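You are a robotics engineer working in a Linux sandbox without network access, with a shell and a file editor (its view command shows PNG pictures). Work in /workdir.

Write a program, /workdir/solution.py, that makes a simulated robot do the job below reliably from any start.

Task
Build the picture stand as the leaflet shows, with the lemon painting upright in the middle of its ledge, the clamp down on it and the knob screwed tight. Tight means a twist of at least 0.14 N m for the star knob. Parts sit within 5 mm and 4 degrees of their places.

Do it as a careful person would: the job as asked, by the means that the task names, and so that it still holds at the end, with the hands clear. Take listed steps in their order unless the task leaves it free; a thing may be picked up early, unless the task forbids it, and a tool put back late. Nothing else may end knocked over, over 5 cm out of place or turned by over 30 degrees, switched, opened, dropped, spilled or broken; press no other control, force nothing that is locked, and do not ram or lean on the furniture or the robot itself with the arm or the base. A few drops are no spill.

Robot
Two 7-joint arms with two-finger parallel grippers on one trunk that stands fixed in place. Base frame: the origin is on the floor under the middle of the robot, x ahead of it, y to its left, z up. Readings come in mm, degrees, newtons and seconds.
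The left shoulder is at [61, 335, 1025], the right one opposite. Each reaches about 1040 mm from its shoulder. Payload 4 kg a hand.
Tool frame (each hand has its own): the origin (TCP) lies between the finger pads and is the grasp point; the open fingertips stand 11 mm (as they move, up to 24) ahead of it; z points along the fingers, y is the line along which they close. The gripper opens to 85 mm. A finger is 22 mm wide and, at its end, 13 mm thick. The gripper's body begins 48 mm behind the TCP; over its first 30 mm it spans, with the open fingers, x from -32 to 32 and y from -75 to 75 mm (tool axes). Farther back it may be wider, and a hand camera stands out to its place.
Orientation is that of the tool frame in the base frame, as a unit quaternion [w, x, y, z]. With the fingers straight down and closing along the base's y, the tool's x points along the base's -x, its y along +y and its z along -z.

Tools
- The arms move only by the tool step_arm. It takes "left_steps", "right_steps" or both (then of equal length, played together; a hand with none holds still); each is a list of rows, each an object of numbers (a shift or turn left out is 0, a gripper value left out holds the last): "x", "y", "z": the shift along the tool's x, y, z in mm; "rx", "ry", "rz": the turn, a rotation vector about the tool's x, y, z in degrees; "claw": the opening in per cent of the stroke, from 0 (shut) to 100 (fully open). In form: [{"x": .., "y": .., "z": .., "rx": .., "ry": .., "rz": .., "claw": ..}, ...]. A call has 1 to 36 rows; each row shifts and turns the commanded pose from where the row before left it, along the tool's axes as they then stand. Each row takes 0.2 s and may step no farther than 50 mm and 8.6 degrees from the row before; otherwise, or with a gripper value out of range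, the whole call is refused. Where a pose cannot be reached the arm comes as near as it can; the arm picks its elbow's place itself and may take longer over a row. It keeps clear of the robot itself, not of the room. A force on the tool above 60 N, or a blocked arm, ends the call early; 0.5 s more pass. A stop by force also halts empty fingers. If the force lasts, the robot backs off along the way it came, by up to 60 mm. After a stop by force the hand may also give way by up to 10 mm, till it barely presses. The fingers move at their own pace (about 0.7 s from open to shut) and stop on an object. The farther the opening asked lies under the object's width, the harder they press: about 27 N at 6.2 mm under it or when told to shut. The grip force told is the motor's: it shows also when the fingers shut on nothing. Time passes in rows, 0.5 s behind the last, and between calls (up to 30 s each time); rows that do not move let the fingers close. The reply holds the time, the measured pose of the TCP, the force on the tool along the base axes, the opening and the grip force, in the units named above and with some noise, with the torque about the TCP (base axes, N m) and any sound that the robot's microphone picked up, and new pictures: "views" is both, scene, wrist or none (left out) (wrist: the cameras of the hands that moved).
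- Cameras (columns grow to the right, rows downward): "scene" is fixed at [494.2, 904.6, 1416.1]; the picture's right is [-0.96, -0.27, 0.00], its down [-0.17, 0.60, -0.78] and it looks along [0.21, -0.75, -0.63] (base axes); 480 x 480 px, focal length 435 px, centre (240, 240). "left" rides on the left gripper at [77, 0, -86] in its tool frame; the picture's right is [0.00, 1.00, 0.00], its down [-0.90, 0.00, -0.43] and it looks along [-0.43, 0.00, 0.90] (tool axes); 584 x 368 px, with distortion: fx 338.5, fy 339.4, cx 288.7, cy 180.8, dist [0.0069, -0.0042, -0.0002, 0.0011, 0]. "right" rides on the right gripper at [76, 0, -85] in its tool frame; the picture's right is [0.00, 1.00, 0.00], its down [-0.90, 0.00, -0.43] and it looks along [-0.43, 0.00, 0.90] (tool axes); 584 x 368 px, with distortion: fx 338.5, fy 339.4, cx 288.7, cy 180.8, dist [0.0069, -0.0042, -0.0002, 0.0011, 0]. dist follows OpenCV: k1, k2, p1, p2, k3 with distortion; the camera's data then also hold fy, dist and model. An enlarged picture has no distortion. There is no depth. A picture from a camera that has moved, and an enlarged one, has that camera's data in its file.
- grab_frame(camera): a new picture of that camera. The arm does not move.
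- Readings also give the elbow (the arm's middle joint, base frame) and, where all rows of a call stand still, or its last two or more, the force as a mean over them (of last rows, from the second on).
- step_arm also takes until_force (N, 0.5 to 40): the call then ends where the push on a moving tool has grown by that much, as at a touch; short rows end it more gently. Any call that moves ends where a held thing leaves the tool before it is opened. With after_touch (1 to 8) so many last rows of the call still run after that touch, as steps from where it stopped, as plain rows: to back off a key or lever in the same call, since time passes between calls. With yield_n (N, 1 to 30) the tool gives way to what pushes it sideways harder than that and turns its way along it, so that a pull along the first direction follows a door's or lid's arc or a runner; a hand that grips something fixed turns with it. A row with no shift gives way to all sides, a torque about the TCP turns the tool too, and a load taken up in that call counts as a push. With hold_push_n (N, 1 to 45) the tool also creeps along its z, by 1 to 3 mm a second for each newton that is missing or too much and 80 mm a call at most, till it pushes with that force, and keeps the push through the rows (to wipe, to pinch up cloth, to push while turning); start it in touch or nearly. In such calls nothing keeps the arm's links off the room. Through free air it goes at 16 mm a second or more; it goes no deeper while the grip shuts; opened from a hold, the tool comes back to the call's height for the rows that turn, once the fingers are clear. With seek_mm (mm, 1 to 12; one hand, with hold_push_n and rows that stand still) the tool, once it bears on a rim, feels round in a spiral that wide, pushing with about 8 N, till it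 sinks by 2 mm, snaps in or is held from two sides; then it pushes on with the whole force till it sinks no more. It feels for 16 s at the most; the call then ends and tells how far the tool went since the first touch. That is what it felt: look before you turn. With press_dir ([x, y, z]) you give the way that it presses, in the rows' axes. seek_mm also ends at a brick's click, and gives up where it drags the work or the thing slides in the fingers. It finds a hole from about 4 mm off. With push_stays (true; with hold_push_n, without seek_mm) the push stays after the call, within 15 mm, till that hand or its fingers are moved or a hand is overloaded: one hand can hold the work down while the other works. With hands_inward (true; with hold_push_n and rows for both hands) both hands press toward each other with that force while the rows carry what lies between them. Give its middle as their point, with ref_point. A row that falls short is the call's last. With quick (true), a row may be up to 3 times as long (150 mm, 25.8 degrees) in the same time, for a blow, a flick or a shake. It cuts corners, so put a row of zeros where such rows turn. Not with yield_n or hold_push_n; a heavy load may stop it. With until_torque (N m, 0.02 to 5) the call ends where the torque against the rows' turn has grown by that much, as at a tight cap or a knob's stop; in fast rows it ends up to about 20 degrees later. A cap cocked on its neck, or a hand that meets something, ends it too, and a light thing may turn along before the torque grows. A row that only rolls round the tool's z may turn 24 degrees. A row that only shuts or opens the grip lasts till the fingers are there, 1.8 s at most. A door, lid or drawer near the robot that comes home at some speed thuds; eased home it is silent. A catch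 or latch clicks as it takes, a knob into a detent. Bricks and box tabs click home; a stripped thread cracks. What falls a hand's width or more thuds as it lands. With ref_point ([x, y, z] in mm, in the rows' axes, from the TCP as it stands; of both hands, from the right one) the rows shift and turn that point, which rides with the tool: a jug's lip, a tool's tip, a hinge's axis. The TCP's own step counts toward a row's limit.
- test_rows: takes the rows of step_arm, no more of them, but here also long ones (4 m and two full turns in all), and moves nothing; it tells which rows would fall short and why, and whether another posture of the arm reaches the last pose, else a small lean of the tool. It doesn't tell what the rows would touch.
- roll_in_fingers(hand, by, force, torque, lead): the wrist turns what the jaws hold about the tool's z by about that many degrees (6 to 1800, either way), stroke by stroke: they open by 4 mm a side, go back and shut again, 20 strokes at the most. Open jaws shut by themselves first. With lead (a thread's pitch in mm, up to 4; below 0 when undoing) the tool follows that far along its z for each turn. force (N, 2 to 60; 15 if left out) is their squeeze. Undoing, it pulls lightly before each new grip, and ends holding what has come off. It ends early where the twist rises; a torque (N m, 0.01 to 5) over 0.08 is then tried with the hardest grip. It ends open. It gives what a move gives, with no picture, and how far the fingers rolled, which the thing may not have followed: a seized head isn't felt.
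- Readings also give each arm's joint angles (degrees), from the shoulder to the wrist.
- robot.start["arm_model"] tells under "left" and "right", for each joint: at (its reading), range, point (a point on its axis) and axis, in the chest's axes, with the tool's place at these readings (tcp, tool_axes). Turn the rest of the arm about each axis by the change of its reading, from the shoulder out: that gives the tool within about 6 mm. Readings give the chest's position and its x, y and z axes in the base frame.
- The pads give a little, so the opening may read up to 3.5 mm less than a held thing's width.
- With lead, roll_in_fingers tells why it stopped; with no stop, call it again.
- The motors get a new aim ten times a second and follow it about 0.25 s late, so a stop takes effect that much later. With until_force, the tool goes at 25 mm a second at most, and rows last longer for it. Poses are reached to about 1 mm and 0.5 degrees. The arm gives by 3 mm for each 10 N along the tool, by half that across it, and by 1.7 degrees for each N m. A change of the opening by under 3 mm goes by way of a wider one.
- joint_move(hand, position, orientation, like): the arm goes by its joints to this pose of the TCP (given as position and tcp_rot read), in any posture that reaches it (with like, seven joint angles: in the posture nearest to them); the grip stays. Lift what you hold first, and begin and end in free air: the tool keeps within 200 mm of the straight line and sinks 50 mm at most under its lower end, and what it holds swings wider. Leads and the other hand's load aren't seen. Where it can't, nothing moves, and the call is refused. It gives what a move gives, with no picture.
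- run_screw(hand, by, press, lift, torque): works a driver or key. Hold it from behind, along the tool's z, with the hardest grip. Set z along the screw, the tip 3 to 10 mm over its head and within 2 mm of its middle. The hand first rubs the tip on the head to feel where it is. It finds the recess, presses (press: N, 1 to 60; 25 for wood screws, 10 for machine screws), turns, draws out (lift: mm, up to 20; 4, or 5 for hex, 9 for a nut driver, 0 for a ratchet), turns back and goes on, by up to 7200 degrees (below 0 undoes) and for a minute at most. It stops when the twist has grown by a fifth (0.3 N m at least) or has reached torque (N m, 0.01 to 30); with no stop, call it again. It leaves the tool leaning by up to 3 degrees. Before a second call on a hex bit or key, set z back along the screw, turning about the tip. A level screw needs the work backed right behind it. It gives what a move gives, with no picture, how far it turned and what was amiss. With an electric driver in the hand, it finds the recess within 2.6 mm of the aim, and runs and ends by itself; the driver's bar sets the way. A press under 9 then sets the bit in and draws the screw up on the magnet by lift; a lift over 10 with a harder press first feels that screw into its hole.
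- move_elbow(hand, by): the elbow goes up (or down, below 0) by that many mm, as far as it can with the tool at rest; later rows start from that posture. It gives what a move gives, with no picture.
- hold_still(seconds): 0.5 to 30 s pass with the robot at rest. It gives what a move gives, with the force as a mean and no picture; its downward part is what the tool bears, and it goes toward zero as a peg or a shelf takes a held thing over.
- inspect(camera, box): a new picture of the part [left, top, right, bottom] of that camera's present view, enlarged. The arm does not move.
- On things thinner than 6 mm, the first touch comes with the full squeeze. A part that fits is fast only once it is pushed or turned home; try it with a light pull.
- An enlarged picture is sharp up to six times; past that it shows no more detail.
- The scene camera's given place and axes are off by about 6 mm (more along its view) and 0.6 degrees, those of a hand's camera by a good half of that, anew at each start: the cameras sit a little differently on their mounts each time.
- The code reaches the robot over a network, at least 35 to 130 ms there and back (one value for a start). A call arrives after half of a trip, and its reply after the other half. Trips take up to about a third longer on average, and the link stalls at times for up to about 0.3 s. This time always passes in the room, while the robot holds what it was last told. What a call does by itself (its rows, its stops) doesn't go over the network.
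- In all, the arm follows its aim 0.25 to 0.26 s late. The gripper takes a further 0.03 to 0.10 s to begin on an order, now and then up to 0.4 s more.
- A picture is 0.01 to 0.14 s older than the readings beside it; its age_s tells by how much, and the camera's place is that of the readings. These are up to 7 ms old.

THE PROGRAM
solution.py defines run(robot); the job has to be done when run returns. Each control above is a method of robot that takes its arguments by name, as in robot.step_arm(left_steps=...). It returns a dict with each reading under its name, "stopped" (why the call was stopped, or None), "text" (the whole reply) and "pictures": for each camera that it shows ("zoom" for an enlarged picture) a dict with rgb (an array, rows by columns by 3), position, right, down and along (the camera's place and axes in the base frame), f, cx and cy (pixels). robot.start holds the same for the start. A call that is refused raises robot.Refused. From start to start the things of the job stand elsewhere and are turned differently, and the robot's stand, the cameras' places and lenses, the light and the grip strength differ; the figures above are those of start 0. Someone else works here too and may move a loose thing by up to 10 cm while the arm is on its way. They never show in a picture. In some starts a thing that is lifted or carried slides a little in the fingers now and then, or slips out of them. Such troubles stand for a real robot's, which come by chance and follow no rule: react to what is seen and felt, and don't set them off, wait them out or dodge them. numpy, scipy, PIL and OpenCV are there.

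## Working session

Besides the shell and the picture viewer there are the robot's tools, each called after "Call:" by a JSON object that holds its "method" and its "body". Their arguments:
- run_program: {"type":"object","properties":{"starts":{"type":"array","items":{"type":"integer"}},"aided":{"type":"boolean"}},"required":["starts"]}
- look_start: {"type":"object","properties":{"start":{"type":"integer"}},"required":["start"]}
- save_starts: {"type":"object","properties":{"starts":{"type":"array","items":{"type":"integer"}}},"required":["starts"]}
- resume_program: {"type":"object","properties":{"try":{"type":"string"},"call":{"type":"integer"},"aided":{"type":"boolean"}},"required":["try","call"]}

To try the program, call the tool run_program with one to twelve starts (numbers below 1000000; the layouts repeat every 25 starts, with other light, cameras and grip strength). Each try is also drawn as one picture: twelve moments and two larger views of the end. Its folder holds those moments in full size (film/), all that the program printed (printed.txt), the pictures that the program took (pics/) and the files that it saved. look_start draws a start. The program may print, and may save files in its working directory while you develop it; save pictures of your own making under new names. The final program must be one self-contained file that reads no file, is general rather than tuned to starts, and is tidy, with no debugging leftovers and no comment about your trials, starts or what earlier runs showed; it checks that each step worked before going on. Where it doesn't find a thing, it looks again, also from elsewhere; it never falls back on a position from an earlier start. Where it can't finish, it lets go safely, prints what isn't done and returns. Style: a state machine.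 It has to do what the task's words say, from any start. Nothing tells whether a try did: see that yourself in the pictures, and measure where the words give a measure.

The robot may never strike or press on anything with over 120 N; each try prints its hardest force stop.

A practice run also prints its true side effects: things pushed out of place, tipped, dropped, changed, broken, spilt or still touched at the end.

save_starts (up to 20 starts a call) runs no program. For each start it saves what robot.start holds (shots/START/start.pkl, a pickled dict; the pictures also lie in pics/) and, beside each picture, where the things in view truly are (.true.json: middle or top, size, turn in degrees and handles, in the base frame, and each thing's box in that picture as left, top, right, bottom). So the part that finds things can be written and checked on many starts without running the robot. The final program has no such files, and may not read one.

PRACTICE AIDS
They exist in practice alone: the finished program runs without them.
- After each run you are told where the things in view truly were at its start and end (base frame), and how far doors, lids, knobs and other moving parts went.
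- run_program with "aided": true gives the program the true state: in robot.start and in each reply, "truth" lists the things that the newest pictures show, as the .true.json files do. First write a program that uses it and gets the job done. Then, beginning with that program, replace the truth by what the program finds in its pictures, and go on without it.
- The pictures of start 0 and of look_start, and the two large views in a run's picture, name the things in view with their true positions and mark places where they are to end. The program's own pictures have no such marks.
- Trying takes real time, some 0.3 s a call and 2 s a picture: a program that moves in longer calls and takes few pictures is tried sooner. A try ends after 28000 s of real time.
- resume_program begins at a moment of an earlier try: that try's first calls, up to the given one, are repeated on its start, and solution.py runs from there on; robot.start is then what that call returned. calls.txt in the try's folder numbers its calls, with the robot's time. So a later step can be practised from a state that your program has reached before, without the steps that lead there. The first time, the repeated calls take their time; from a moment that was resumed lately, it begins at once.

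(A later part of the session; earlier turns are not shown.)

```bash
cd /workdir; cat dev/m_eyes.py dev/k_cell.py
```

```text
# ------------------------------------------------------ watching the work

FOUND = 0.38
FINDING_ORDER = ("base", "painting", "ledge", "mast", "rail", "right post", "left post", "clamp", "knob", "block")
UNSURE = (3.0, 3.0, 5.0, 2.0, 2.0, 2.0)

# How a fitted part settles in its play: the pivot's height, the shift back, the lean and the spread of all that.
SETTLING = {"mast": (14.0, 0.0, -1.05, (0.2, 0.1, 0.4, 0.3, 0.3, 0.4)),
            "right post": (14.0, 0.0, -0.95, (0.2, 0.1, 0.4, 0.15, 0.2, 0.4)),
            "left post": (14.0, 0.0, -0.95, (0.2, 0.1, 0.4, 0.15, 0.2, 0.4)),
            "ledge": (0.0, 0.2, 0.0, (0.4, 0.3, 0.2, 0.3, 0.15, 0.6)),
            "rail": (0.0, 2.5, -0.4, (0.8, 0.5, 0.4, 0.4, 0.2, 0.3)),
            "painting": (0.0, -0.5, -1.8, (1.5, 1.0, 0.3, 0.5, 0.15, 0.6)),
            "clamp": (0.0, 3.2, -1.2, (1.2, 0.8, 0.6, 0.3, 0.3, 0.4))}


def in_fingers(part, tool):
    """The freedom of a held part: it slides and turns between the pads, and hardly otherwise."""
    about_x, _, about_z = 0.3 * telling(part.shape, part.hold)
    return Freedom(tool, (4.0, 0.12, 4.0, about_x, 4.0, about_z))


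def settled(part, base):
    """The likely pose of a part in the stand, and its freedom there."""
    height, back, lean, spread = SETTLING[part.name]
    pivot = base @ BEAM @ part.seat @ shift(0.0, back, height) @ turn(EX, lean)
    return pivot @ shift(z=-height), Freedom(pivot, spread)


def unsettled(part, pose):
    """The pose and the freedom of a part that is only thought to be at that pose."""
    return pose, Freedom(pose, np.r_[np.ones(3), telling(part.shape) ** 0.75] * UNSURE)


class Eyes:
    """Finds the parts and measures where they are."""

    def __init__(self, cell):
        self.cell, self.parts, self.room = cell, cell.parts, cell.room

    def free_arms(self):
        return [arm for arm in self.cell.arms if not arm.load]

    def survey(self, variety=0.0):
        pictures = []
        for arm in self.free_arms()[::-1]:
            self.cell.park(self.cell.rig.other(arm))
            pictures += self.cell.survey(arm, variety)
        return pictures

    def learn_room(self, pictures):
        self.room.table = calibrate(self.cell.arms, pictures)
        for arm in self.cell.arms:
            arm.table_colour = table_colour([p for p in pictures if p.arm is arm], self.room.table)
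        survey_room(self.room, pictures)

    def missing(self):
        return [self.parts[name] for name in FINDING_ORDER if self.parts[name].pose is None]

    def find(self, pictures, centre=None):
        """Looks in the pictures for the missing parts, on the whole table or round the centre."""
        low, high = np.array([self.room.front - 10.0, self.room.wall]), np.array([1100.0, self.room.wall + 1260.0])
        if centre is not None:
            centre = np.clip(centre[:2], low, high)
            low, high = np.maximum(low, centre - 260.0), np.minimum(high, centre + 260.0)
        grid, overheads = Grid(low[0], high[0], low[1], high[1], 2.5), {}
        adrift = self.stand() if self.parts["base"].pose is None else []
        hiders = self.cell.things(*adrift)
        for part in self.missing():
            if part.material not in overheads:
                overheads[part.material] = Overhead(pictures, grid, part.material, hiders)
            quality, pose = locate(part, pictures, overheads[part.material], part.rests[:None if part.upset else 1],
                                   self.cell.things(*adrift), self.room.table)
            if part.upset and centre is not None and quality < 0.75:
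                tumbled = locate_tumbled(part, pictures, centre, self.cell.known(*adrift), self.cell.rng)
                quality, pose = tumbled if tumbled[0] > quality + 0.04 else (quality, pose)
            if quality > FOUND:
                dev_found(self, part, pose, pictures)  # DEV
                self.place(part, pose)

    def place(self, part, pose):
        """Notes where a part was found, and so where the things that go with it are."""
        part.pose = pose
        if in_its_rest(part, pose) and self.parts["rest"].pose is None:
            self.cell.note_rest(rest_under(pose))
        knob, block = self.parts["knob"], self.parts["block"]
        if part in (knob, block) and knob.pose is not None and over_the_block(knob, knob.pose, block):
            knob.pose = block.pose @ IN_BLOCK @ turn(EZ, heading(inv(block.pose) @ knob.pose))
        if part.name == "base":
            for member in self.stand()[1:]:
                member.pose = pose @ BEAM @ member.seat

    def find_on_stand(self, part, pictures):
        """Looks along the part's way to its seat for it; notes it as fitted or as stuck on the way."""
        self.measure(pictures)
        seat, things, bodies = settled(part, self.parts["base"].pose)[0], self.cell.things(part), []
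        for height in np.arange(0.0, part.entry - 2.0, 9.0):
            body = Body(part.shape, *unsettled(part, seat @ shift(z=height)))
            fit_bodies([body], pictures, things, 6.0)
            bodies.append(body)
        body = max(bodies, key=lambda body: body.support + body.weakest)
        dev_confirm(self, part, body, pictures)  # DEV
        if borne_out(body) and body.support + body.weakest > 0.85:
            part.pose, part.fitted = body.pose, self.in_place(part, body.pose)
            part.stuck = not part.fitted

    def in_place(self, part, pose):
        """Whether a part at that pose sits where it belongs in the stand."""
        off = inv(self.parts["base"].pose @ BEAM @ part.seat) @ pose
        return off[2, 3] < 3.0 and close_to(off, np.eye(4), 6.5, 4.0)

    def look_at_stand(self):
        """Pictures of the whole stand from two sides."""
        beam, pictures = self.parts["base"].pose @ BEAM, []
        points = apply(beam, list(itertools.product((-110.0, 110.0), (-45.0,), (10.0, 130.0, 250.0))))
        for arm in self.free_arms():
            side = rot(EZ, -35.0 if arm.name == "left" else 35.0) @ beam[:3, 1]
            if self.watch(arm, points, lambda direction: 1.0 - direction @ side):
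                pictures.append(self.cell.picture(arm))
        return pictures

    def look_about(self, centre):
        """Pictures of a place on the table from above and from two sides."""
        arm = min(self.free_arms(), key=lambda arm: np.linalg.norm(arm.kin.shoulder - centre))
        self.cell.park(self.cell.rig.other(arm))
        target, pictures = np.r_[centre[:2], self.room.table], []
        for azimuth, elevation in ((0.0, 80.0), (50.0, 62.0), (-50.0, 62.0)):
            offsets = list(itertools.product((0.0, 70.0, 140.0), (0.0, -20.0, 20.0), (0.0, -10.0, -20.0, -30.0)))
            poses = [views(target, 400.0 + d, azimuth + a, elevation + e, np.arange(0.0, 360.0, 45.0))
                     for d, a, e in offsets]
            costs = np.repeat(np.abs(offsets) @ (0.3, 1.0, 2.0), 8)
            if self.cell.go_to_any(arm, np.concatenate(poses), costs):
                pictures.append(self.cell.picture(arm))
        return pictures

    def confirm(self, part, pictures, enough=25.0):
        """Refits a part that lies on the table; false if enough of it should show but it isn't there."""
        body = refit(part, part.pose, pictures, self.cell.things(part))
        dev_confirm(self, part, body, pictures)  # DEV
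        if borne_out(body):
            part.pose = body.pose
        return borne_out(body) or body.seen < enough

    def review(self, pictures):
        """Notes which of the loose parts in view are no longer at their places."""
        for part in self.parts.values():
            loose = part.pose is not None and part.hold is None and not (part.fitted or part.stuck)
            if loose and part.name in FINDING_ORDER and not self.confirm(part, pictures, 4.0 * part.shape.size):
                self.cell.lose(part)

    def stand(self):
        return [self.parts["base"]] + [self.parts[name] for name in ORDER if self.parts[name].fitted]

    def measure(self, pictures, arm=None, fresh=(), holder=None):
        """Refits the stand, or else a holder, and what the arm holds; fresh parts were just let go.

        Returns each part's body.
        """
        base, *members = group = [holder] if holder else self.stand()
        slide = on_table(base.shape, base.pose)
        bodies = {base: Body(base.shape, base.pose, slide)}
        for part in members:
            known = part.name in SETTLING and part not in fresh
            pose, play = settled(part, base.pose) if known else unsettled(part, part.pose)
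            bodies[part] = Body(part.shape, pose, slide, play)
        if arm:
            tool = next((p.tool for p in pictures if p.arm is arm), arm.pose)
            bodies[arm.load] = Body(arm.load.shape, tool @ self.rough_hold(arm, tool, pictures),
                                    in_fingers(arm.load, tool))
        fit_bodies(list(bodies.values()), pictures, self.cell.things(*bodies), 5.0)
        dev_measure(self, bodies, pictures, arm)  # DEV
        if sum(bodies[part].seen * (bodies[part].support - 0.35) for part in group) < 20.0:
            raise Moved(base)
        for part in group:
            part.pose = bodies[part].pose
        if arm:
            if not borne_out(bodies[arm.load]):
                raise BadHold(f"cannot make out how the {arm.load.name} sits in the fingers")
            arm.load.hold = inv(tool) @ bodies[arm.load].pose
        return bodies

    def rough_hold(self, arm, tool, pictures):
        """How the held part sits in the fingers, even if it has slid far."""
        part, things, best = arm.load, self.cell.things(), None
        slides = sorted(itertools.product((0.0, -10.0, 10.0), (0.0, -10.0, 10.0), (0, -7, 7, -14, 14, -24, 24)),
                        key=np.linalg.norm)
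        for x, z, angle in slides:
            body = Body(part.shape, tool @ shift(x, 0.0, z) @ turn(EY, angle) @ part.hold, in_fingers(part, tool))
            fit_bodies([body], pictures, things, 8.0)
            if best is None or body.support + body.weakest > best.support + best.weakest + 0.05:
                best = body
            if borne_out(best) and best.support + best.weakest > 1.1:
                break
        return inv(tool) @ best.pose

    def watch(self, arm, points, skew, keep_clear=None):
        """Takes the arm's camera to where it sees the points; skew tells from 0 to 1 how bad a line of sight is."""
        middle = (points.min(0) + points.max(0)) / 2
        size = np.linalg.norm(points - middle, axis=1).max()
        hiders = Boxes.join([self.cell.things()] + ([] if keep_clear is None else [keep_clear]))
        up = (self.parts["base"].pose @ BEAM)[:3, 2]
        rolls, poses, costs = np.arange(0.0, 360.0, 45.0), [], []
        for azimuth, elevation in itertools.product(np.arange(-180.0, 180.0, 15.0), (10.0, 25.0, 40.0, 55.0, 70.0)):
            direction = rot(EZ, azimuth) @ rot(EY, elevation) @ EX
            covered = hidden(middle - 330.0 * direction, points - 4.0 * direction, hiders, 1.0).mean()
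            cost = 200.0 * covered + 130.0 * skew(direction) + 120.0 * max(0.0, 0.45 + direction @ up)
            for distance in (260.0, 340.0, 430.0):
                poses.append(views(middle, distance, azimuth, elevation, rolls))
                costs.append(np.full(len(rolls), cost + 0.1 * distance + 300.0 * max(0.0, size / distance - 0.45)))
        return self.cell.go_to_any(arm, np.concatenate(poses), np.concatenate(costs), keep_clear)


# ---------------------------------------------------------- the work place

SURVEY = {"right": (((730, -110), 20, 76, 90), ((680, -400), -40, 66, 140), ((720, -310), -5, 72, 180),
                    ((730, -40), 30, 70, 200), ((730, -300), 0, 76, 270)),
          "left": (((700, 470), 5, 76, 90), ((690, 520), 15, 72, 165), ((720, 260), -10, 72, 180),
                   ((720, 60), -35, 70, 210), ((730, 200), -10, 76, 270))}
RESTING_PLACES = ((400, 300, 1090), (340, 270, 1150), (420, 330, 1300), (380, 520, 1150))


def swept(arm, track, opening=85.0):
    """Boxes of the arm at the postures of a track."""
    tools, points = arm.kin.forward(track[np.unique(np.linspace(0, len(track) - 1, 4).astype(int))])
    limbs = limb_boxes(arm.kin, points)
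    return Boxes.join([limbs.item(i) for i in range(len(tools))] + [hand_boxes(opening).at(T) for T in tools])


def views(target, distance, azimuth, elevation, rolls):
    """Tool poses whose camera looks at the target, a little above the fingers in its picture."""
    z, x = rot(EZ, azimuth) @ rot(EY, elevation) @ EX, rot(EZ, azimuth) @ EY
    camera = frame(np.asarray(target) - distance * z, np.stack([x, np.cross(z, x), z], 1))
    return np.array([camera @ turn(EZ, roll) @ turn(EX, -5.0) @ inv(CAMERA_MOUNT) for roll in rolls])


class Room:
    """The table and what bounds it; cautious until it has been seen."""

    def __init__(self):
        self.table, self.front, self.wall = TABLE_HEIGHT, 440.0, -450.0
        self.leaflet, self.leaflet_half = shift(900.0, 300.0), 400.0
        self.clutter = 200.0

    def place_leaflet(self, foot):
        """From points on the near outline of its white sheet, most of which lie on its foot."""
        fits = []
        for angle in np.arange(-30.0, 30.5, 1.0):
            local = foot @ rot(EZ, angle)[:2, :2]
            near = np.percentile(local[:, 0], 8)
            fits.append(((np.abs(local[:, 0] - near) < 6.0).sum(), angle, near))
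        count, angle, near = max(fits)
        if count > 50:
            local = foot @ rot(EZ, angle)[:2, :2]
            along = local[local[:, 0] < near + 15.0, 1]
            self.leaflet = turn(EZ, angle) @ shift(near - 5.0, (along.min() + along.max()) / 2)
            self.leaflet_half = max(np.ptp(along) / 2 + 15.0, 450.0 - np.ptp(along) / 2)

    def boxes(self):
        top, half = self.table, self.leaflet_half
        leaflet = Boxes.of([(x, 300, -half, half, top, top + z) for x, z in ((0, 70), (25, 150), (55, 285))])
        return Boxes.join([leaflet.at(self.leaflet),
                           Boxes.of([(self.front, 1400, -900, 1600, top - 60, top + self.clutter),
                                     (-600, 1400, self.wall - 200, self.wall, 0, 2600),
                                     (self.front, 1400, self.wall + 1260, 1600, top, top + 70)])])


class Cell:
    """The robot among the things: free moves and pictures.

    Drawn is how far the robot has moved the painting's rest from its place, and touched is where the rest
    stood before a move that is not yet counted in that.
    """

    def __init__(self, robot):
        self.rig = Rig(robot)
        self.arms = list(self.rig.arms.values())
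        self.room = Room()
        self.parts = make_parts()
        self.drawn, self.touched = np.eye(4), None
        self.rng = np.random.default_rng(0)

    def known(self, *without):
        """The parts that stand or lie at known places."""
        return [part for part in self.parts.values()
                if part.pose is not None and part.hold is None and part not in without]

    def things(self, *without):
        return Boxes.join(part.boxes() for part in self.known(*without))

    def lose(self, part, upset=False):
        """Notes that the part has to be looked for; upset, it may lie on any side."""
        if not upset and in_its_rest(part, part.pose):
            self.parts["rest"].pose = None
        part.last_seen, part.pose, part.hold = apply(part.pose, part.shape.middle), None, None
        part.fitted, part.stuck, part.upset = False, False, part.upset or upset

    def note_rest(self, pose):
        if self.touched is not None:
            self.drawn, self.touched = self.drawn @ inv(self.touched) @ pose, None
        self.parts["rest"].pose = pose

    def obstacles(self, *without):
        return Boxes.join([self.room.boxes(), self.things(*without)])

    def space(self, arm):
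        load = arm.load.shape.boxes.at(arm.load.hold) if arm.load else None
        return Space(arm.kin, self.obstacles(), Boxes.join([TRUNK, self.rig.other(arm).boxes()]), arm.opening, load)

    def risk(self, a, b):
        """How bad it would be for a part to fall between the places a and b; 1 at the least."""
        (x, y, z), room = np.moveaxis((a + b) / 2, -1, 0), self.room
        inside = np.minimum(np.minimum(x - room.front, 900.0 - x), np.minimum(y - room.wall, 720.0 - y))
        risk = 1.0 + (z - room.table) / 150.0 + np.maximum(110.0 - inside, 0.0) / 15.0
        for part in (self.parts["base"], self.parts["painting"]):
            if part.pose is not None and part.hold is None:
                risk += np.maximum(170.0 - np.hypot(x - part.pose[0, 3], y - part.pose[1, 3]), 0.0) / 40.0
        return risk

    def way_to(self, arm, q, straight=True):
        """Joint waypoints to the posture q, or None; a load stays low and over the table if it can."""
        space, start, path = self.space(arm), arm.joints, None
        if arm.load and np.abs(q - start).max() > 15.0:
            path = space.carrying(start, q, apply(arm.load.hold, arm.load.shape.middle), self.risk, self.rng)
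        for space.brink in ([self.room.front] if arm.load else []) + [-np.inf]:
            path = path or space.route(start, q, self.rng, straight)
        return path and [leg for a, b in zip([start] + path, path) for leg in space.legs(a, b)]

    def reach(self, arm, q):
        """Moves through free air to the posture q; tells whether there was a way."""
        for attempt in range(5):
            way = self.way_to(arm, q, attempt < 2)
            if way is None:
                return False
            if all(arm.swing(leg) for leg in way):
                return True
        return False

    def travel(self, arm, q):
        """Reaches the posture q, with the other arm parked first if need be."""
        if not self.reach(arm, q):
            self.park(self.rig.other(arm), swept(arm, np.linspace(arm.joints, q, 4)))
            if not self.reach(arm, q):
                raise Trouble(f"no free way for the {arm.name} arm")

    def go_to_any(self, arm, poses, costs=0.0, keep_clear=None):
        """Travels to the best of the poses; tells whether one could be reached."""
        space, costs = self.space(arm), np.broadcast_to(costs, len(poses))
        if keep_clear is not None:
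            space.robot = Boxes.join([space.robot, keep_clear])
        near = np.flatnonzero(space.within_reach(poses))
        near, failed = near[np.argsort(costs[near])], []
        for some in np.split(near, np.arange(150, len(near), 150)):
            index, q, swivel, _ = space.postures(poses[some], 8.0)
            cost = (costs[some][index] + 0.25 * np.abs(swivel)
                    + 0.4 * np.linalg.norm((q - arm.joints) * JOINT_COST, axis=1))
            for batch in np.split(q[np.argsort(cost)], np.arange(300, len(q), 300)):
                for goal in batch[space.clearance(batch) >= 25.0] if len(batch) else ():
                    if all(np.abs(goal - other).max() > 40.0 for other in failed):
                        if self.reach(arm, goal):
                            return True
                        failed.append(goal)
                    if len(failed) == 2:
                        return False
        return False

    def picture(self, arm, points=None):
        """A picture of the arm's camera, enlarged about the points if some are given."""
        arm.steady()
        robot, box = self.rig.robot, None
        if points is not None:
            c = apply(inv(arm.pose @ arm.mount), points)
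            pixels = LENS[1:] + LENS[0] * c[:, :2] / np.maximum(c[:, 2:], 20.0)
            low, high = np.maximum(pixels.min(0), 0), np.minimum(pixels.max(0), PICTURE_SIZE)
            share = max(((high - low) / PICTURE_SIZE).max(), 1 / 6)
            if share < 0.85:
                corner = np.clip((low + high - share * PICTURE_SIZE) / 2, 0, (1 - share) * PICTURE_SIZE)
                box = np.r_[corner, corner + share * PICTURE_SIZE].tolist()
        if box is None:
            data = robot.grab_frame(camera=arm.name)["pictures"][arm.name]
        else:
            data = robot.inspect(camera=arm.name, box=box)["pictures"]["zoom"]
        fingers = finger_boxes(arm.opening).at(arm.pose).grown(2.0)
        return Picture(data, arm, arm.pose[:3, 3], Boxes.join([fingers, self.rig.other(arm).boxes(False)]))

    def park(self, arm, keep_clear=None):
        """Takes the arm back from the table's middle, unless it holds a part."""
        side = 1.0 if arm.name == "left" else -1.0
        poses = np.array([tool_frame((x, side * y, z), rot(EY, -lean) @ -EZ, rot(EZ, roll) @ EY)
                          for x, y, z in RESTING_PLACES for lean in (0, 25, 60) for roll in range(0, 360, 45)])
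        costs = np.repeat(25.0 * np.arange(len(RESTING_PLACES)), 24)
        return not arm.load and (self.go_to_any(arm, poses, costs, keep_clear) or self.go_to_any(arm, poses, costs))

    def survey(self, arm, variety=0.0):
        """Pictures of the arm's side of the table from several places; variety scatters them."""
        pictures = []
        for (x, y), azimuth, elevation, roll in SURVEY[arm.name]:
            x, y, azimuth = (x, y, azimuth) + variety * self.rng.uniform(-1.0, 1.0, 3) * (80.0, 60.0, 30.0)
            turns = np.array([0, 20, -20, 40, -40])
            poses = np.concatenate([views((x, y, self.room.table), distance, azimuth, elevation, roll + turns)
                                    for distance in (460.0, 520.0)])
            if self.go_to_any(arm, poses, np.r_[np.abs(turns), np.abs(turns) + 15]):
                pictures.append(self.picture(arm))
        return pictures
```

```bash
cd /workdir; cat dev/h_parts.py
```

```text
ORDER = ("mast", "right post", "left post", "ledge", "rail", "painting", "clamp", "knob")
BEAM = shift(0.0, -22.5, 46.0) @ turn(EX, -12.0)
MORTISE = 28.0
MAST_TOP = 290.0 - MORTISE
POST_SPACING = 90.0
INSERT = shift(0.0, -17.0, 36.0) @ turn(EX, 90.0)
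STAR = (29.0, 42.7)
STUD = 12.5
KNOB_ON_ITS_SIDE = shift(0.0, -20.0, 2.65) @ turn(EX, -70.3)
IN_REST = shift(z=6.0)
IN_BLOCK = shift(z=19.0 - STUD)


def base_shape():
    s = Shape()
    for k in (1, -1):
        s.block((k * 114.2, k * 135.8, -102.3, 102.3, 0, 38), 3.0)
    s.block((-117, 117, 62.3, 87.5, 9.5, 29), 3.0)
    s.block((-114, 114, -30, 22, -33.8, 0), T=BEAM)
    s.hole(0, 0, 14.0, 7.0, 1, BEAM)
    for k in (1, -1):
        s.hole(k * POST_SPACING, 0, 10.0, 8.0, 1, BEAM)
    return s.finish()


def mast_shape():
    s = Shape()
    s.block((-14, 14, -7, 7, 0, 273.5))
    s.taper([(273.5, 14, 7), (283.3, 12.3, 5.4), (290, 7.5, 3.5)])
    s.rows = s.rows[np.abs(s.rows[:, 2] - 272.5) > 0.01]
    return s.finish()


def post_shape():
    s = Shape()
    s.block((-10, 10, -8, 8, 0, 163))
    s.block((-6, 6, -5, 5, 163, 181))
    return s.finish()


def ledge_shape():
    s = Shape()
    s.block((-110, 110, -44, -9.2, 0, 13))
    s.block((-110, 110, -44, -35, 12.99, 21))
    s.block((-26, 26, -13.9, 16.7, 0, 36))
    s.hole(0, 36, 14.45, 7.4, 1)
    s.hole(0, 0, 14.45, 7.4, -1)
    return s.finish()


def rail_shape():
    s = Shape()
    s.block((-110, 110, -14, 14, 0, 18))
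    for z, up in ((18, 1), (0, -1)):
        s.hole(0, z, 14.45, 7.45, up)
        for k in (1, -1):
            s.hole(k * POST_SPACING, z, 6.45, 5.4, up)
    return s.finish()


def painting_shape():
    s = Shape()
    s.block((-100, 100, -8.6, 8.6, 0, 160), 0.6)
    return s.finish()


def clamp_shape():
    s = Shape()
    s.block((-25, 25, -16.5, 16.4, 0, 54))
    s.block((-25, 25, -42.4, -16.5, 0, 9))
    s.block((-25, 25, -42.4, -33.3, -8, 0))
    s.hole(0, 54, 14.5, 7.35, 1)
    s.hole(0, 0, 14.5, 7.35, -1)
    s.ring(INSERT, 5.4)
    s.ring(INSERT, 3.2, True)
    return s.finish()


def knob_shape():
    s = Shape()
    s.rod(3.0, 0, STUD)
    s.rod(7.0, STUD, STAR[0])
    s.ring(shift(z=STUD) @ turn(EX, 180), 7.0, rounding=0.45)
    a = np.radians(np.arange(12) * 30.0)
    star = np.tile([15.6, 12.1], 6)[:, None] * np.c_[np.cos(a), np.sin(a), 0 * a]
    s.outline(star + STAR[1] * EZ, EZ, 1.0)
    s.outline(star[::-1] + STAR[0] * EZ, -EZ, 1.0)
    for k in range(0, 12, 2):
        s.edge(star[k] + STAR[0] * EZ, star[k] + STAR[1] * EZ, unit(np.cross(star[k] - star[k - 1], EZ)),
               unit(np.cross(star[k + 1] - star[k], EZ)), 2.0)
    for k in range(3):
        s.block((-7, 7, -12, 12, *STAR), T=turn(EZ, 60 * k), edges=False)
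    return s.finish()


def rest_shape():
    s = Shape()
    for k in (1, -1):
        s.block((-60, 60, k * 9.2, k * 35, 0, 22))
    s.block((-60, 60, -9.2, 9.2, 0, 5.7), edges=False)
    return s.finish()


def block_shape():
    s = Shape()
    s.block((-30, 30, -30, 30, 0, 19))
    s.ring(shift(z=19), 3.6, True)
    s.finish()
    s.boxes = Boxes.of([(-30, 30, 3 * k, 30 * k, 0, 19) for k in (1, -1)])
    return s


class Grip:
    """Tool poses, in a part's frame, that close on two opposite faces of it; the span is one box or several."""

    def __init__(self, shape, span, axis, anchors, cost, T=np.eye(4),
                 depths=(1.0, 3.0, 5.0, 9.0, 14.0), angles=np.arange(0.0, 360.0, 15.0)):
        low, high = np.moveaxis(np.array(span, float).reshape(-1, 3, 2), 2, 0)
        self.width = high[0, axis] - low[0, axis]
        closing, tip = np.eye(3)[axis], fingertip(self.width)
        turns = np.array([tool_frame((0, 0, 0), rot(closing, a) @ np.roll(closing, 1), side * closing)
                          for a in angles for side in (1, -1)])
        t, a, d = (g.ravel() for g in np.meshgrid(range(len(turns)), range(len(anchors)), depths))
        poses = turns[t]
        poses[:, :3, 3] = np.array(anchors, float)[a] + poses[:, :3, 2] * (d - tip)[:, None]
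        pad = np.array([(x, 0, tip - z, 1) for x in np.linspace(-9, 9, 5) for z in np.linspace(1.5, 34.5, 12)])
        spots = (poses @ pad.T)[:, :3].transpose(0, 2, 1)[:, :, None]
        area = 13.2 * ((spots > low) & (spots < high)).all(3).any(2).sum(1)
        poses = T @ poses
        hand = Boxes.join([hand_boxes(self.width + 12.0), knuckle_boxes(self.width + 3.0)])
        room = np.minimum(*(gap(hand.at(poses @ shift(z=-back)), shape.boxes, 10.0) for back in (0.0, 20.0)))
        keep = (area > 110.0) & (room > 2.5)
        self.poses = poses[keep]
        self.cost = (50.0 * np.maximum(0.0, 1.0 - area / 330.0) + np.broadcast_to(cost, len(anchors))[a])[keep]


def stick_grips(shape, half_x, half_y, length, best):
    heights = np.r_[10.0, 20.0, 35.0, np.arange(55.0, length - 20.0, 15.0), length - 18.0, length - 8.0]
    span, anchors = (-half_x, half_x, -half_y, half_y, 0, length), heights[:, None] * EZ
    costs = 0.15 * np.abs(heights - best) + 30.0 * ((heights < 50.0) | (heights > length - 20.0))
    return [Grip(shape, span, axis, anchors, costs + 10.0 * axis, depths=(-3.0, -1.0, 1.0, 3.0, 5.0, 10.0))
            for axis in (0, 1)]


def base_grips(shape):
    places = np.arange(-80.0, 81.0, 20.0)
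    return [Grip(shape, (-114, 114, -30, 22, -34, 0), 1, [(x, -4, -17) for x in places],
                 0.4 * np.abs(places), BEAM, depths=(3.0, 7.0, 11.0))]


def ledge_grips(shape):
    places = np.array([-95.0, -75.0, -55.0, 55.0, 75.0, 95.0])
    sleeve = [(0, y, z) for y in (-6, 0, 6) for z in (18, 24, 29)]
    return [Grip(shape, (-26, 26, -13.9, 16.7, 0, 36), 0, sleeve, 0.0, depths=(3.0, 8.0, 13.0)),
            Grip(shape, (-110, 110, -44, -9.2, 0, 13), 1, [(x, -26.6, 6.5) for x in places], 0.3 * np.abs(places)),
            Grip(shape, (-110, 110, -44, -35, 0, 21), 2, [(x, -30, 10.5) for x in places], 0.4 * np.abs(places))]


def rail_grips(shape):
    places = np.arange(-90.0, 91.0, 15.0)
    return [Grip(shape, (-110, 110, -14, 14, 0, 18), axis, [(x, 0, 9) for x in places],
                 0.15 * np.abs(places), depths=(-6.0, -2.0, 1.0, 3.5, 6.0, 11.0)) for axis in (1, 2)]


def painting_grips(shape):
    rim = [(x, 0, z) for x in np.arange(-90.0, 91.0, 15.0) for z in (8, 152)]
    rim += [(x, 0, z) for x in (-92, 92) for z in np.arange(20.0, 141.0, 20.0)]
    return [Grip(shape, (-100, 100, -8.6, 8.6, 0, 160), 1, rim, [0.25 * abs(x) for x, _, _ in rim],
                 depths=(3.0, 7.0, 12.0))]


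def clamp_grips(shape):
    span, depths = (-25, 25, -16.5, 16.4, 0, 54), (3.0, 8.0, 13.0)
    side = [span, (-25, 25, -42.4, -16.5, 0, 9), (-25, 25, -42.4, -33.3, -8, 0)]
    anchors = [(0, 0, 18), (0, 0, 27), (0, 0, 36), (0, -9, 21), (0, -9, 13), (0, -15, 8)]
    return [Grip(shape, side, 0, anchors, (2.0, 0.0, 2.0, 6.0, 8.0, 12.0), depths=depths),
            Grip(shape, span, 1, [(x, 0, 34) for x in (-10, 0, 10)], 15.0, depths=depths),
            Grip(shape, span, 2, [(x, 0, 27) for x in (-10, 0, 10)], 15.0, depths=depths),
            Grip(shape, (-25, 25, -42.4, -33.3, -8, 9), 2, [(x, -37.8, 0.5) for x in (-10, 0, 10)], 35.0,
                 depths=depths)]


def knob_grips(shape):
    """Across two sides of the star, across two of its points, and across the neck."""
    kinds = (((-9, 9, -13.5, 13.5, *STAR), 36.0, 0.0, 0, (2.0, 6.0)),
             ((-13, 13, -15, 15, *STAR), 35.0, 20.0, 30, (0.0, 2.0, 5.0)),
             ((-9, 9, -7, 7, STUD, STAR[0]), 17.0, 20.0, 30, (0.0, 2.0, 5.0)))
    return [Grip(shape, span, 1, [height * EZ], cost, turn(EZ, a + roll), depths)
            for span, height, cost, roll, depths in kinds for a in (0, 60, 120)]


class Part:
    """A thing on the table: its model, its place in the stand and what is known of it.

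    The seat is given in the beam's frame, and the entry is the lift above the seat at which the
    part first meets the stand. Twins are the turns that leave it the same.
    """

    def __init__(self, name, shape, material, usual, grips=None, seat=None, entry=0.0, twins=()):
        self.name, self.shape, self.material, self.seat, self.entry = name, shape, material, seat, entry
        self.grips = grips(shape) if grips else []
        self.twins = self.lookalikes = [np.eye(4), *twins]
        self.rests = [moved(usual, -apply(usual, shape.middle) * (1, 1, 0))]
        self.rests += [T for T in shape.resting_poses(self.twins)
                       if all(T[2, :3] @ (usual @ twin)[2, :3] < 0.97 for twin in self.twins)]
        self.shunned = []
        self.pose = self.hold = self.last_seen = None
        self.fitted = self.stuck = self.upset = False

    def boxes(self):
        return self.shape.boxes.at(self.pose)

    def aversion(self, grasps):
        """The added cost of grasps that are much like one that led to a trouble."""
        offs = [inv(grasp) @ grasps for grasp in self.shunned]
        return sum(20.0 * ((np.linalg.norm(off[:, :3, 3], axis=1) < 4.0) & (off[:, 2, 2] > 0.99)) for off in offs)

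    def lies_alike(self, a, b):
        """Whether the same side of it is up in both poses."""
        return any(a[2, :3] @ (b @ twin)[2, :3] > 0.9 for twin in self.twins)


def in_its_rest(part, pose):
    return part.name == "painting" and pose[2, 2] > 0.99 and abs((pose @ inv(IN_REST))[2, 3] - TABLE_HEIGHT) < 3.0


def over_the_block(part, pose, block):
    """Whether it is the knob, upright with its stud at the hole of the block."""
    return (part.name == "knob" and pose[2, 2] > 0.95 and block.pose is not None
            and np.linalg.norm((pose - block.pose)[:2, 3]) < 15.0)


def stood_up(painting):
    """The upright pose of a painting that leans in the play of its rest."""
    return frame(apply(painting, 8.0 * EZ) - 8.0 * EZ, rot(EZ, heading(painting)))


def rest_under(painting):
    return stood_up(painting) @ inv(IN_REST)


def half_turns(height):
    return [turn(EZ, 180)] + [shift(z=height) @ turn(axis, 180) for axis in (EX, EY)]


def make_parts():
    upright, lying, clamp_seat = np.eye(4), turn(EX, -90), shift(z=173.0)
    parts = [Part("base", base_shape(), "beech", upright, base_grips),
             Part("mast", mast_shape(), "beech", shift(z=7) @ lying, lambda s: stick_grips(s, 14, 7, 273, 100),
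                  shift(z=-MORTISE), MORTISE, [turn(EZ, 180)])]
    parts += [Part(f"{side} post", post_shape(), "beech", shift(z=8) @ lying,
                   lambda s: stick_grips(s, 10, 8, 163, 85), shift(x, 0, -MORTISE), MORTISE, [turn(EZ, 180)])
              for side, x in (("right", POST_SPACING), ("left", -POST_SPACING))]
    parts += [Part("ledge", ledge_shape(), "beech", upright, ledge_grips, shift(), MAST_TOP),
              Part("rail", rail_shape(), "beech", upright, rail_grips, shift(z=163.0 - MORTISE), 127.0,
                   half_turns(18.0)),
              Part("painting", painting_shape(), "canvas", IN_REST, painting_grips, shift(0, -24.0, 13.0), 23.0),
              Part("clamp", clamp_shape(), "beech", shift(z=16.4) @ lying, clamp_grips, clamp_seat, MAST_TOP - 173.0),
              Part("knob", knob_shape(), "plastic", upright, knob_grips, clamp_seat @ INSERT, 0.0,
                   [turn(EZ, a) for a in range(60, 360, 60)]),
              Part("rest", rest_shape(), "walnut", upright, twins=[turn(EZ, 180)]),
              Part("block", block_shape(), "walnut", upright, twins=[turn(EZ, a) for a in (90, 180, 270)])]
    parts = {part.name: part for part in parts}
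    parts["painting"].lookalikes = [np.eye(4)] + half_turns(160.0)
    parts["knob"].rests[-1] = KNOB_ON_ITS_SIDE
    return parts
```

```bash
cd /workdir; sed -n 1,300p dev/l_grasp.py
```

```text
# ----------------------------------------------------------- grasp planning

HOVER = 70.0
LIFT = 70.0
SLACK = 14.0
KNOB_ROOM = 45.0
EASY = 90.0
SKEWS = (15.0, -15.0, 28.0, -28.0, 40.0, -40.0, 50.0, -50.0)
SITES = ((630.0, -90.0), (612.0, -90.0), (625.0, -83.0), (645.0, -87.0), (618.0, -97.0))


def raised(T, height):
    T = T.copy()
    T[..., 2, 3] += height
    return T


def stations(*poses, spacing=35.0):
    """Poses along straight lines through the given ones."""
    out = [poses[0]]
    for a, b in zip(poses, poses[1:]):
        n = int(np.ceil(difference(a, b)[0] / spacing + 1e-6))
        out += [between(a, b, (k + 1) / n) for k in range(n)]
    return out


def swung(pose, grasps, skew):
    """For each grasp, the part's pose when it is swung by the skew about the upright between the fingertips."""
    tips = (pose @ grasps @ (0.0, 0.0, 12.0, 1.0))[:, :3]
    return pivoted(np.tile(rot(EZ, skew), (len(tips), 1, 1)), tips, tips) @ pose


def taking(pose, grasps, out=LIFT / 2 * EZ, skew=0.0):
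    """Tool paths that come along the fingers to a part and, in their last two steps, shift it out and lift it.

    Fingers that come with a skew swing the part round as they shut.
    """
    tool = swung(pose, grasps, skew) @ grasps
    free = shift(*out) @ tool
    return np.stack([tool @ shift(z=-HOVER), tool @ shift(z=-HOVER / 2), tool, free, raised(free, LIFT / 2)], 1)


def way_free(part, pose, things):
    """The shortest shift that frees a part from the things that it is tucked under, so that it can be lifted."""
    def room(out):
        way = stations(pose, moved(pose, out), moved(pose, out + LIFT * EZ), spacing=8.0)
        return min(gap(part.shape.boxes.at(np.array(way[1:])), things).min(), 0.0)

    sideways = [rot(EZ, a) @ (1.0, 0.0, up) for up in (1.0, 0.1) for a in range(0, 360, 45)]
    directions = [EZ] + [unit(d + 0.05 * EZ) for d in [*pose[:3, :3].T, *-pose[:3, :3].T, *sideways] if d[2] > -0.02]
    shifts = [length * d for length in (LIFT / 2, 70.0, 110.0) for d in directions]
    if not part.upset or in_its_rest(part, pose) or room(shifts[0]) > -1.5:
        return shifts[0]
    return max(shifts, key=lambda out: room(out) - 0.02 * np.linalg.norm(out))


def can_swing(part, pose, grasps, skew, opening, things):
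    """For each grasp: whether the open fingers pass the part with that skew, and it has room to swing round."""
    path, here = taking(pose, grasps, skew=skew), part.shape.boxes.at(pose[None])
    passing = [gap(hand_boxes(opening).at(path[:, k]), here.item(0), 5.0) for k in (1, 2)]
    rooms = [gap(part.shape.boxes.at(swung(pose, grasps, share * skew)), things, 5.0) for share in (0.5, 1.0)]
    return (np.minimum(*passing) > 2.5) & (np.minimum(*rooms) > min(gap(here, things)[0], 0.0) - 3.0)


def tipped(painting, angle):
    """The painting's pose when its rest is tipped over one edge of its foot."""
    foot = shift(0.0, -35.0 * np.sign(angle), 0.0) @ inv(IN_REST)
    return painting @ foot @ turn(EX, angle) @ inv(foot)


def dragged(painting, angle, goal, last):
    """The painting's poses as it slides in its tipped rest to the goal and is raised to the last angle."""
    return [tipped(between(painting, goal, t), angle + share * (last - angle))
            for t, share in ((0.0, 0.0), (0.35, 0.0), (0.7, 0.0), (1.0, 0.0), (1.0, 0.5), (1.0, 1.0))]


def tipping(painting, angle, grasps):
    """Tool poses that reach slantwise over the painting's top and tip it nearly in line with the fingers."""
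    side = np.sign(angle)
    top = shift(0.0, 8.6 * side, 160.0)

    def astride(share):
        slant = top @ turn(EX, (1.0 - share) * (angle + 8.0 * side)) @ inv(top)
        return (tipped(painting, share * angle) @ slant
                @ shift(0.0, -14.0 * side * (1.0 - share), -8.0 * (1.0 - share ** 3)) @ grasps)

    return [astride(0.0) @ shift(z=-back) for back in (55.0, 30.0)] + [astride(s) for s in (0.0, 0.4, 0.75)]


def drawing(painting, angle, goal, last, grasps):
    """Tool paths that tip the painting, slide it to the goal and let it stand up again."""
    return np.stack(tipping(painting, angle, grasps) + [T @ grasps for T in dragged(painting, angle, goal, last)]
                    + tipping(goal, last, grasps)[::-1], 1)


def pushing(pose, goal, pushers):
    """Tool paths that come down behind a part, push it to the goal and draw back."""
    before = moved(pose, 8.0 * unit((pose - goal)[:3, 3])) @ pushers
    way = [between(pose, goal, t) for t in (0.0, 0.35, 0.7, 1.0)]
    coming = np.stack([before @ shift(z=-back) for back in (HOVER, HOVER / 2, 0.0)], 1)
    return np.concatenate([coming, putting(way, pushers)], 1)


def hooks(part, away, opening):
    """Tool poses, in the part's frame, whose fingertips reach slantwise over its far edge and touch it."""
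    boxes, hand, across, poses = part.boxes(), hand_boxes(opening), np.cross(away, EZ), []
    is_tip = np.isin(np.arange(len(hand.half)), (0, 3))
    tops = np.unique(boxes.corners()[:, 2].reshape(-1, 8).max(1).round())
    for slant, top, side in itertools.product((-30.0, -10.0, 15.0, 30.0, 45.0, 55.0), tops, (1.0, -1.0)):
        T = tool_frame((apply(part.pose, part.shape.middle) + 200.0 * away) * (1, 1, 0),
                       rot(across, slant) @ -EZ, side * across)
        poses.append(raised(T, max(top - 12.0, TABLE_HEIGHT + 4.5) - hand.some(is_tip).at(T).corners()[:, 2].min()))
    poses = np.array(poses)
    for _ in range(15):
        poses[:, :3, 3] -= gap(hand.at(poses), boxes)[:, None] * away
    bite = -gap(hand.some(is_tip).at(shift(*(2.0 * EZ - 12.0 * away)) @ poses), boxes)
    good = (bite > 3.5) & (gap(hand.some(~is_tip).at(poses), boxes) > 3.0)
    return inv(part.pose) @ poses[good]


def putting(way, grasps):
    """Tool paths that carry a part along its way and, in their last two steps, draw back."""
    tool = way[-1] @ grasps
    return np.stack([T @ grasps for T in way] + [tool @ shift(z=-25.0), tool @ shift(z=-60.0)], 1)


def resuming(pose, way, grasps):
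    """Tool paths that come to a part and carry it on along its way."""
    return np.concatenate([taking(pose, grasps)[:, :3], putting(way, grasps)], 1)


def reach_costs(kin, paths):
    """What the arm's stretch along each tool path costs; infinite beyond its reach."""
    wrist = paths[..., :3, 3] - kin.hand * paths[..., :3, 2]
    stretch = np.linalg.norm(wrist - kin.shoulder, axis=-1) / (kin.upper + kin.fore)
    most, least = stretch.max(-1), stretch.min(-1)
    return np.where((most < 0.988) & (least > 0.38),
                    250.0 * np.maximum(most - 0.92, 0.0) + 150.0 * np.maximum(0.5 - least, 0.0), np.inf)


def working_hand(width, opening):
    return Boxes.join([finger_boxes(opening), finger_boxes(width), PALM.grown(2.0), WRIST.grown(2.0)])


def height_over_table(hand, T):
    extent = np.abs(T[:, 2, :3]) @ hand.half.T + hand.radius
    return (T[:, 2, :3] @ hand.centre.T - extent).min(1) + T[:, 2, 3] - TABLE_HEIGHT


class Choices:
    """The free tool paths for some grasps of one grip, in any of several manners."""

    def __init__(self, space, poses, width, manners, grasps, opening):
        self.space = space
        self.paths = np.concatenate([make(poses[grasps]) for make, _ in manners])
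        self.grasp = np.tile(grasps, len(manners))
        self.manner = np.repeat(np.arange(len(manners)), len(grasps))
        self.cost = np.array([cost for _, cost in manners])[self.manner] + reach_costs(space.kin, self.paths)
        self.keep(np.isfinite(self.cost))
        hand, room = working_hand(width, opening), np.full(len(self.cost), 8.0)
        for k in np.roll(np.arange(self.paths.shape[1]), 3):
            above = height_over_table(hand, self.paths[:, k]) > 1.8
            self.keep(above)
            room = np.minimum(room[above], gap(hand.at(self.paths[:, k]), space.above_table, 8.0))
            self.keep(room > 2.0)
            room = room[room > 2.0]
        self.cost += 4.0 * (8.0 - room)

    def keep(self, which):
        self.paths, self.grasp, self.manner, self.cost = (
            v[which] for v in (self.paths, self.grasp, self.manner, self.cost))

    def least_costs(self, count):
        least = np.full(count, np.inf)
        np.minimum.at(least, self.grasp, self.cost)
        return least

    def tracks(self, grasps, onward=None):
        """For each grasp that the arm can follow: (cost, row, joint track), close to the onward tracks."""
        rows = [np.flatnonzero(self.grasp == g) for g in grasps]
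        rows = np.array([r for group in rows for r in group[np.argsort(self.cost[group])[:3]]], int)
        near = np.array([onward[g][2][0] for g in self.grasp[rows]]) if onward else None
        best = {}
        for i, cost, track in self.space.tracks(self.paths[rows], near):
            grasp, cost = self.grasp[rows[i]], cost + self.cost[rows[i]]
            if cost < best.get(grasp, (np.inf,))[0]:
                best[grasp] = cost, rows[i], track
        return best


@dataclass
class Plan:
    """How an arm takes a part and where it puts it; the purpose is to lay, fit, draw, rake or push it."""

    cost: float
    arm: Arm
    part: Part
    width: float
    opening: float
    grasp: np.ndarray
    take_path: np.ndarray
    take_track: np.ndarray
    way: list
    put_track: np.ndarray
    purpose: str = "lay"

    @property
    def fits(self):
        return self.purpose == "fit"


def plan_move(arm, space, part, pose, ways, slack, skew, bias, limit):
    """The cheapest plan to take the part at the pose and carry it along one of the ways, each with a cost."""
    best, take_at = None, partial(taking, pose, out=way_free(part, pose, space.above_table), skew=skew)
    for grip in part.grips:
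        costs = grip.cost + part.aversion(grip.poses) + (bias(grip) if bias else 0.0)
        opening = min(85.0, (grip.width + 34.0 * np.sin(np.radians(abs(skew)))) / np.cos(np.radians(skew)) + slack)
        take = Choices(space, grip.poses, grip.width, [(take_at, 0.0)], np.flatnonzero(costs < limit), opening)
        if skew:
            take.keep(can_swing(part, pose, grip.poses[take.grasp], skew, opening, space.above_table))
        lower = costs + take.least_costs(len(costs))
        put = Choices(space, grip.poses, grip.width, [(partial(putting, way), cost) for way, cost in ways],
                      np.flatnonzero(lower < limit), min(85.0, grip.width + SLACK))
        lower += put.least_costs(len(costs))
        order = np.argsort(lower)[:400]
        for batch in np.split(order, np.arange(16, len(order), 16)):
            batch = batch[lower[batch] + 6.0 < limit]
            if not len(batch):
                break
            puts = put.tracks(batch)
            for g, (cost, row, track) in take.tracks(puts, puts).items():
                cost += costs[g] + puts[g][0]
                if cost < limit:
                    limit = cost
                    best = Plan(cost, arm, part, grip.width, opening, grip.poses[g], take.paths[row], track,
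                                ways[put.manner[puts[g][1]]][0], puts[g][2])
    return best


def way_in(part, beam, twin):
    """The poses through which a part goes from free air to its seat."""
    seat = beam @ part.seat
    if part.name == "painting":
        return stations(seat @ shift(0, -30, 40), seat @ shift(0, -4, 30), seat)
    return [T @ twin for T in stations(seat @ shift(z=part.entry + 32.0), seat)]


def way_down(pose):
    return stations(raised(pose, LIFT - 1.0), pose)


def along_the_stud(grip):
    """Bars all grasps of the knob but those that it can be turned in."""
    return np.where((grip.poses[:, 2, 2] < -0.99) & (grip.width == 27.0), 0.0, np.inf)


class Planner:
    """Chooses the stand's site and the moves that bring each part to it."""

    def __init__(self, cell):
        self.cell, self.parts, self.room = cell, cell.parts, cell.room

    def move(self, part, pose, ways, bias=None, skew=0.0):
        """The best plan of either arm, or None."""
        obstacles, best, rest = self.cell.obstacles(part), None, self.parts["rest"]
        if in_its_rest(part, pose):
            obstacles = Boxes.join([self.cell.obstacles(part, rest), rest.shape.boxes.at(rest_under(pose))])
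        arms = sorted(self.cell.arms, key=lambda arm: np.linalg.norm(arm.kin.shoulder - pose[:3, 3]))
        for slack in (SLACK, SLACK / 2):
            for arm in arms:
                best = plan_move(arm, Space(arm.kin, obstacles, TRUNK), part, pose, ways, slack, skew, bias,
                                 best.cost if best else 220.0) or best
            if best:
                break
        return best

    def stroke(self, purpose, part, poses, costs, width, opening, manners, goal):
        """The best plan of either arm for one unbroken tool path, or None."""
        best, costs = None, costs + part.aversion(poses)
        for arm in self.cell.arms:
            choices = Choices(Space(arm.kin, self.cell.obstacles(part), TRUNK), poses, width, manners,
                              np.flatnonzero(np.isfinite(costs)), opening)
            choices.keep(gap(hand_boxes(opening).at(choices.paths[:, 2]), part.boxes()) > 2.0)
            lower = costs + choices.least_costs(len(costs))
            order = np.argsort(lower)[:min(96, np.isfinite(lower).sum())]
            for batch in np.split(order, np.arange(16, len(order), 16)):
                if not len(batch) or (best and lower[batch[0]] > best.cost):
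                    break
                for g, (cost, row, track) in choices.tracks(batch).items():
                    if best is None or cost + costs[g] < best.cost:
                        best = Plan(cost + costs[g], arm, part, width, opening, poses[g], choices.paths[row],
                                    track, [goal], track, purpose)
        return best

    def lifting(self, part, pose):
        return self.move(part, pose, [(way_down(pose), 0.0)])

    def can_take(self, part, limit=np.inf):
        plan = self.lifting(part, part.pose)
        return plan is not None and plan.cost < limit
```

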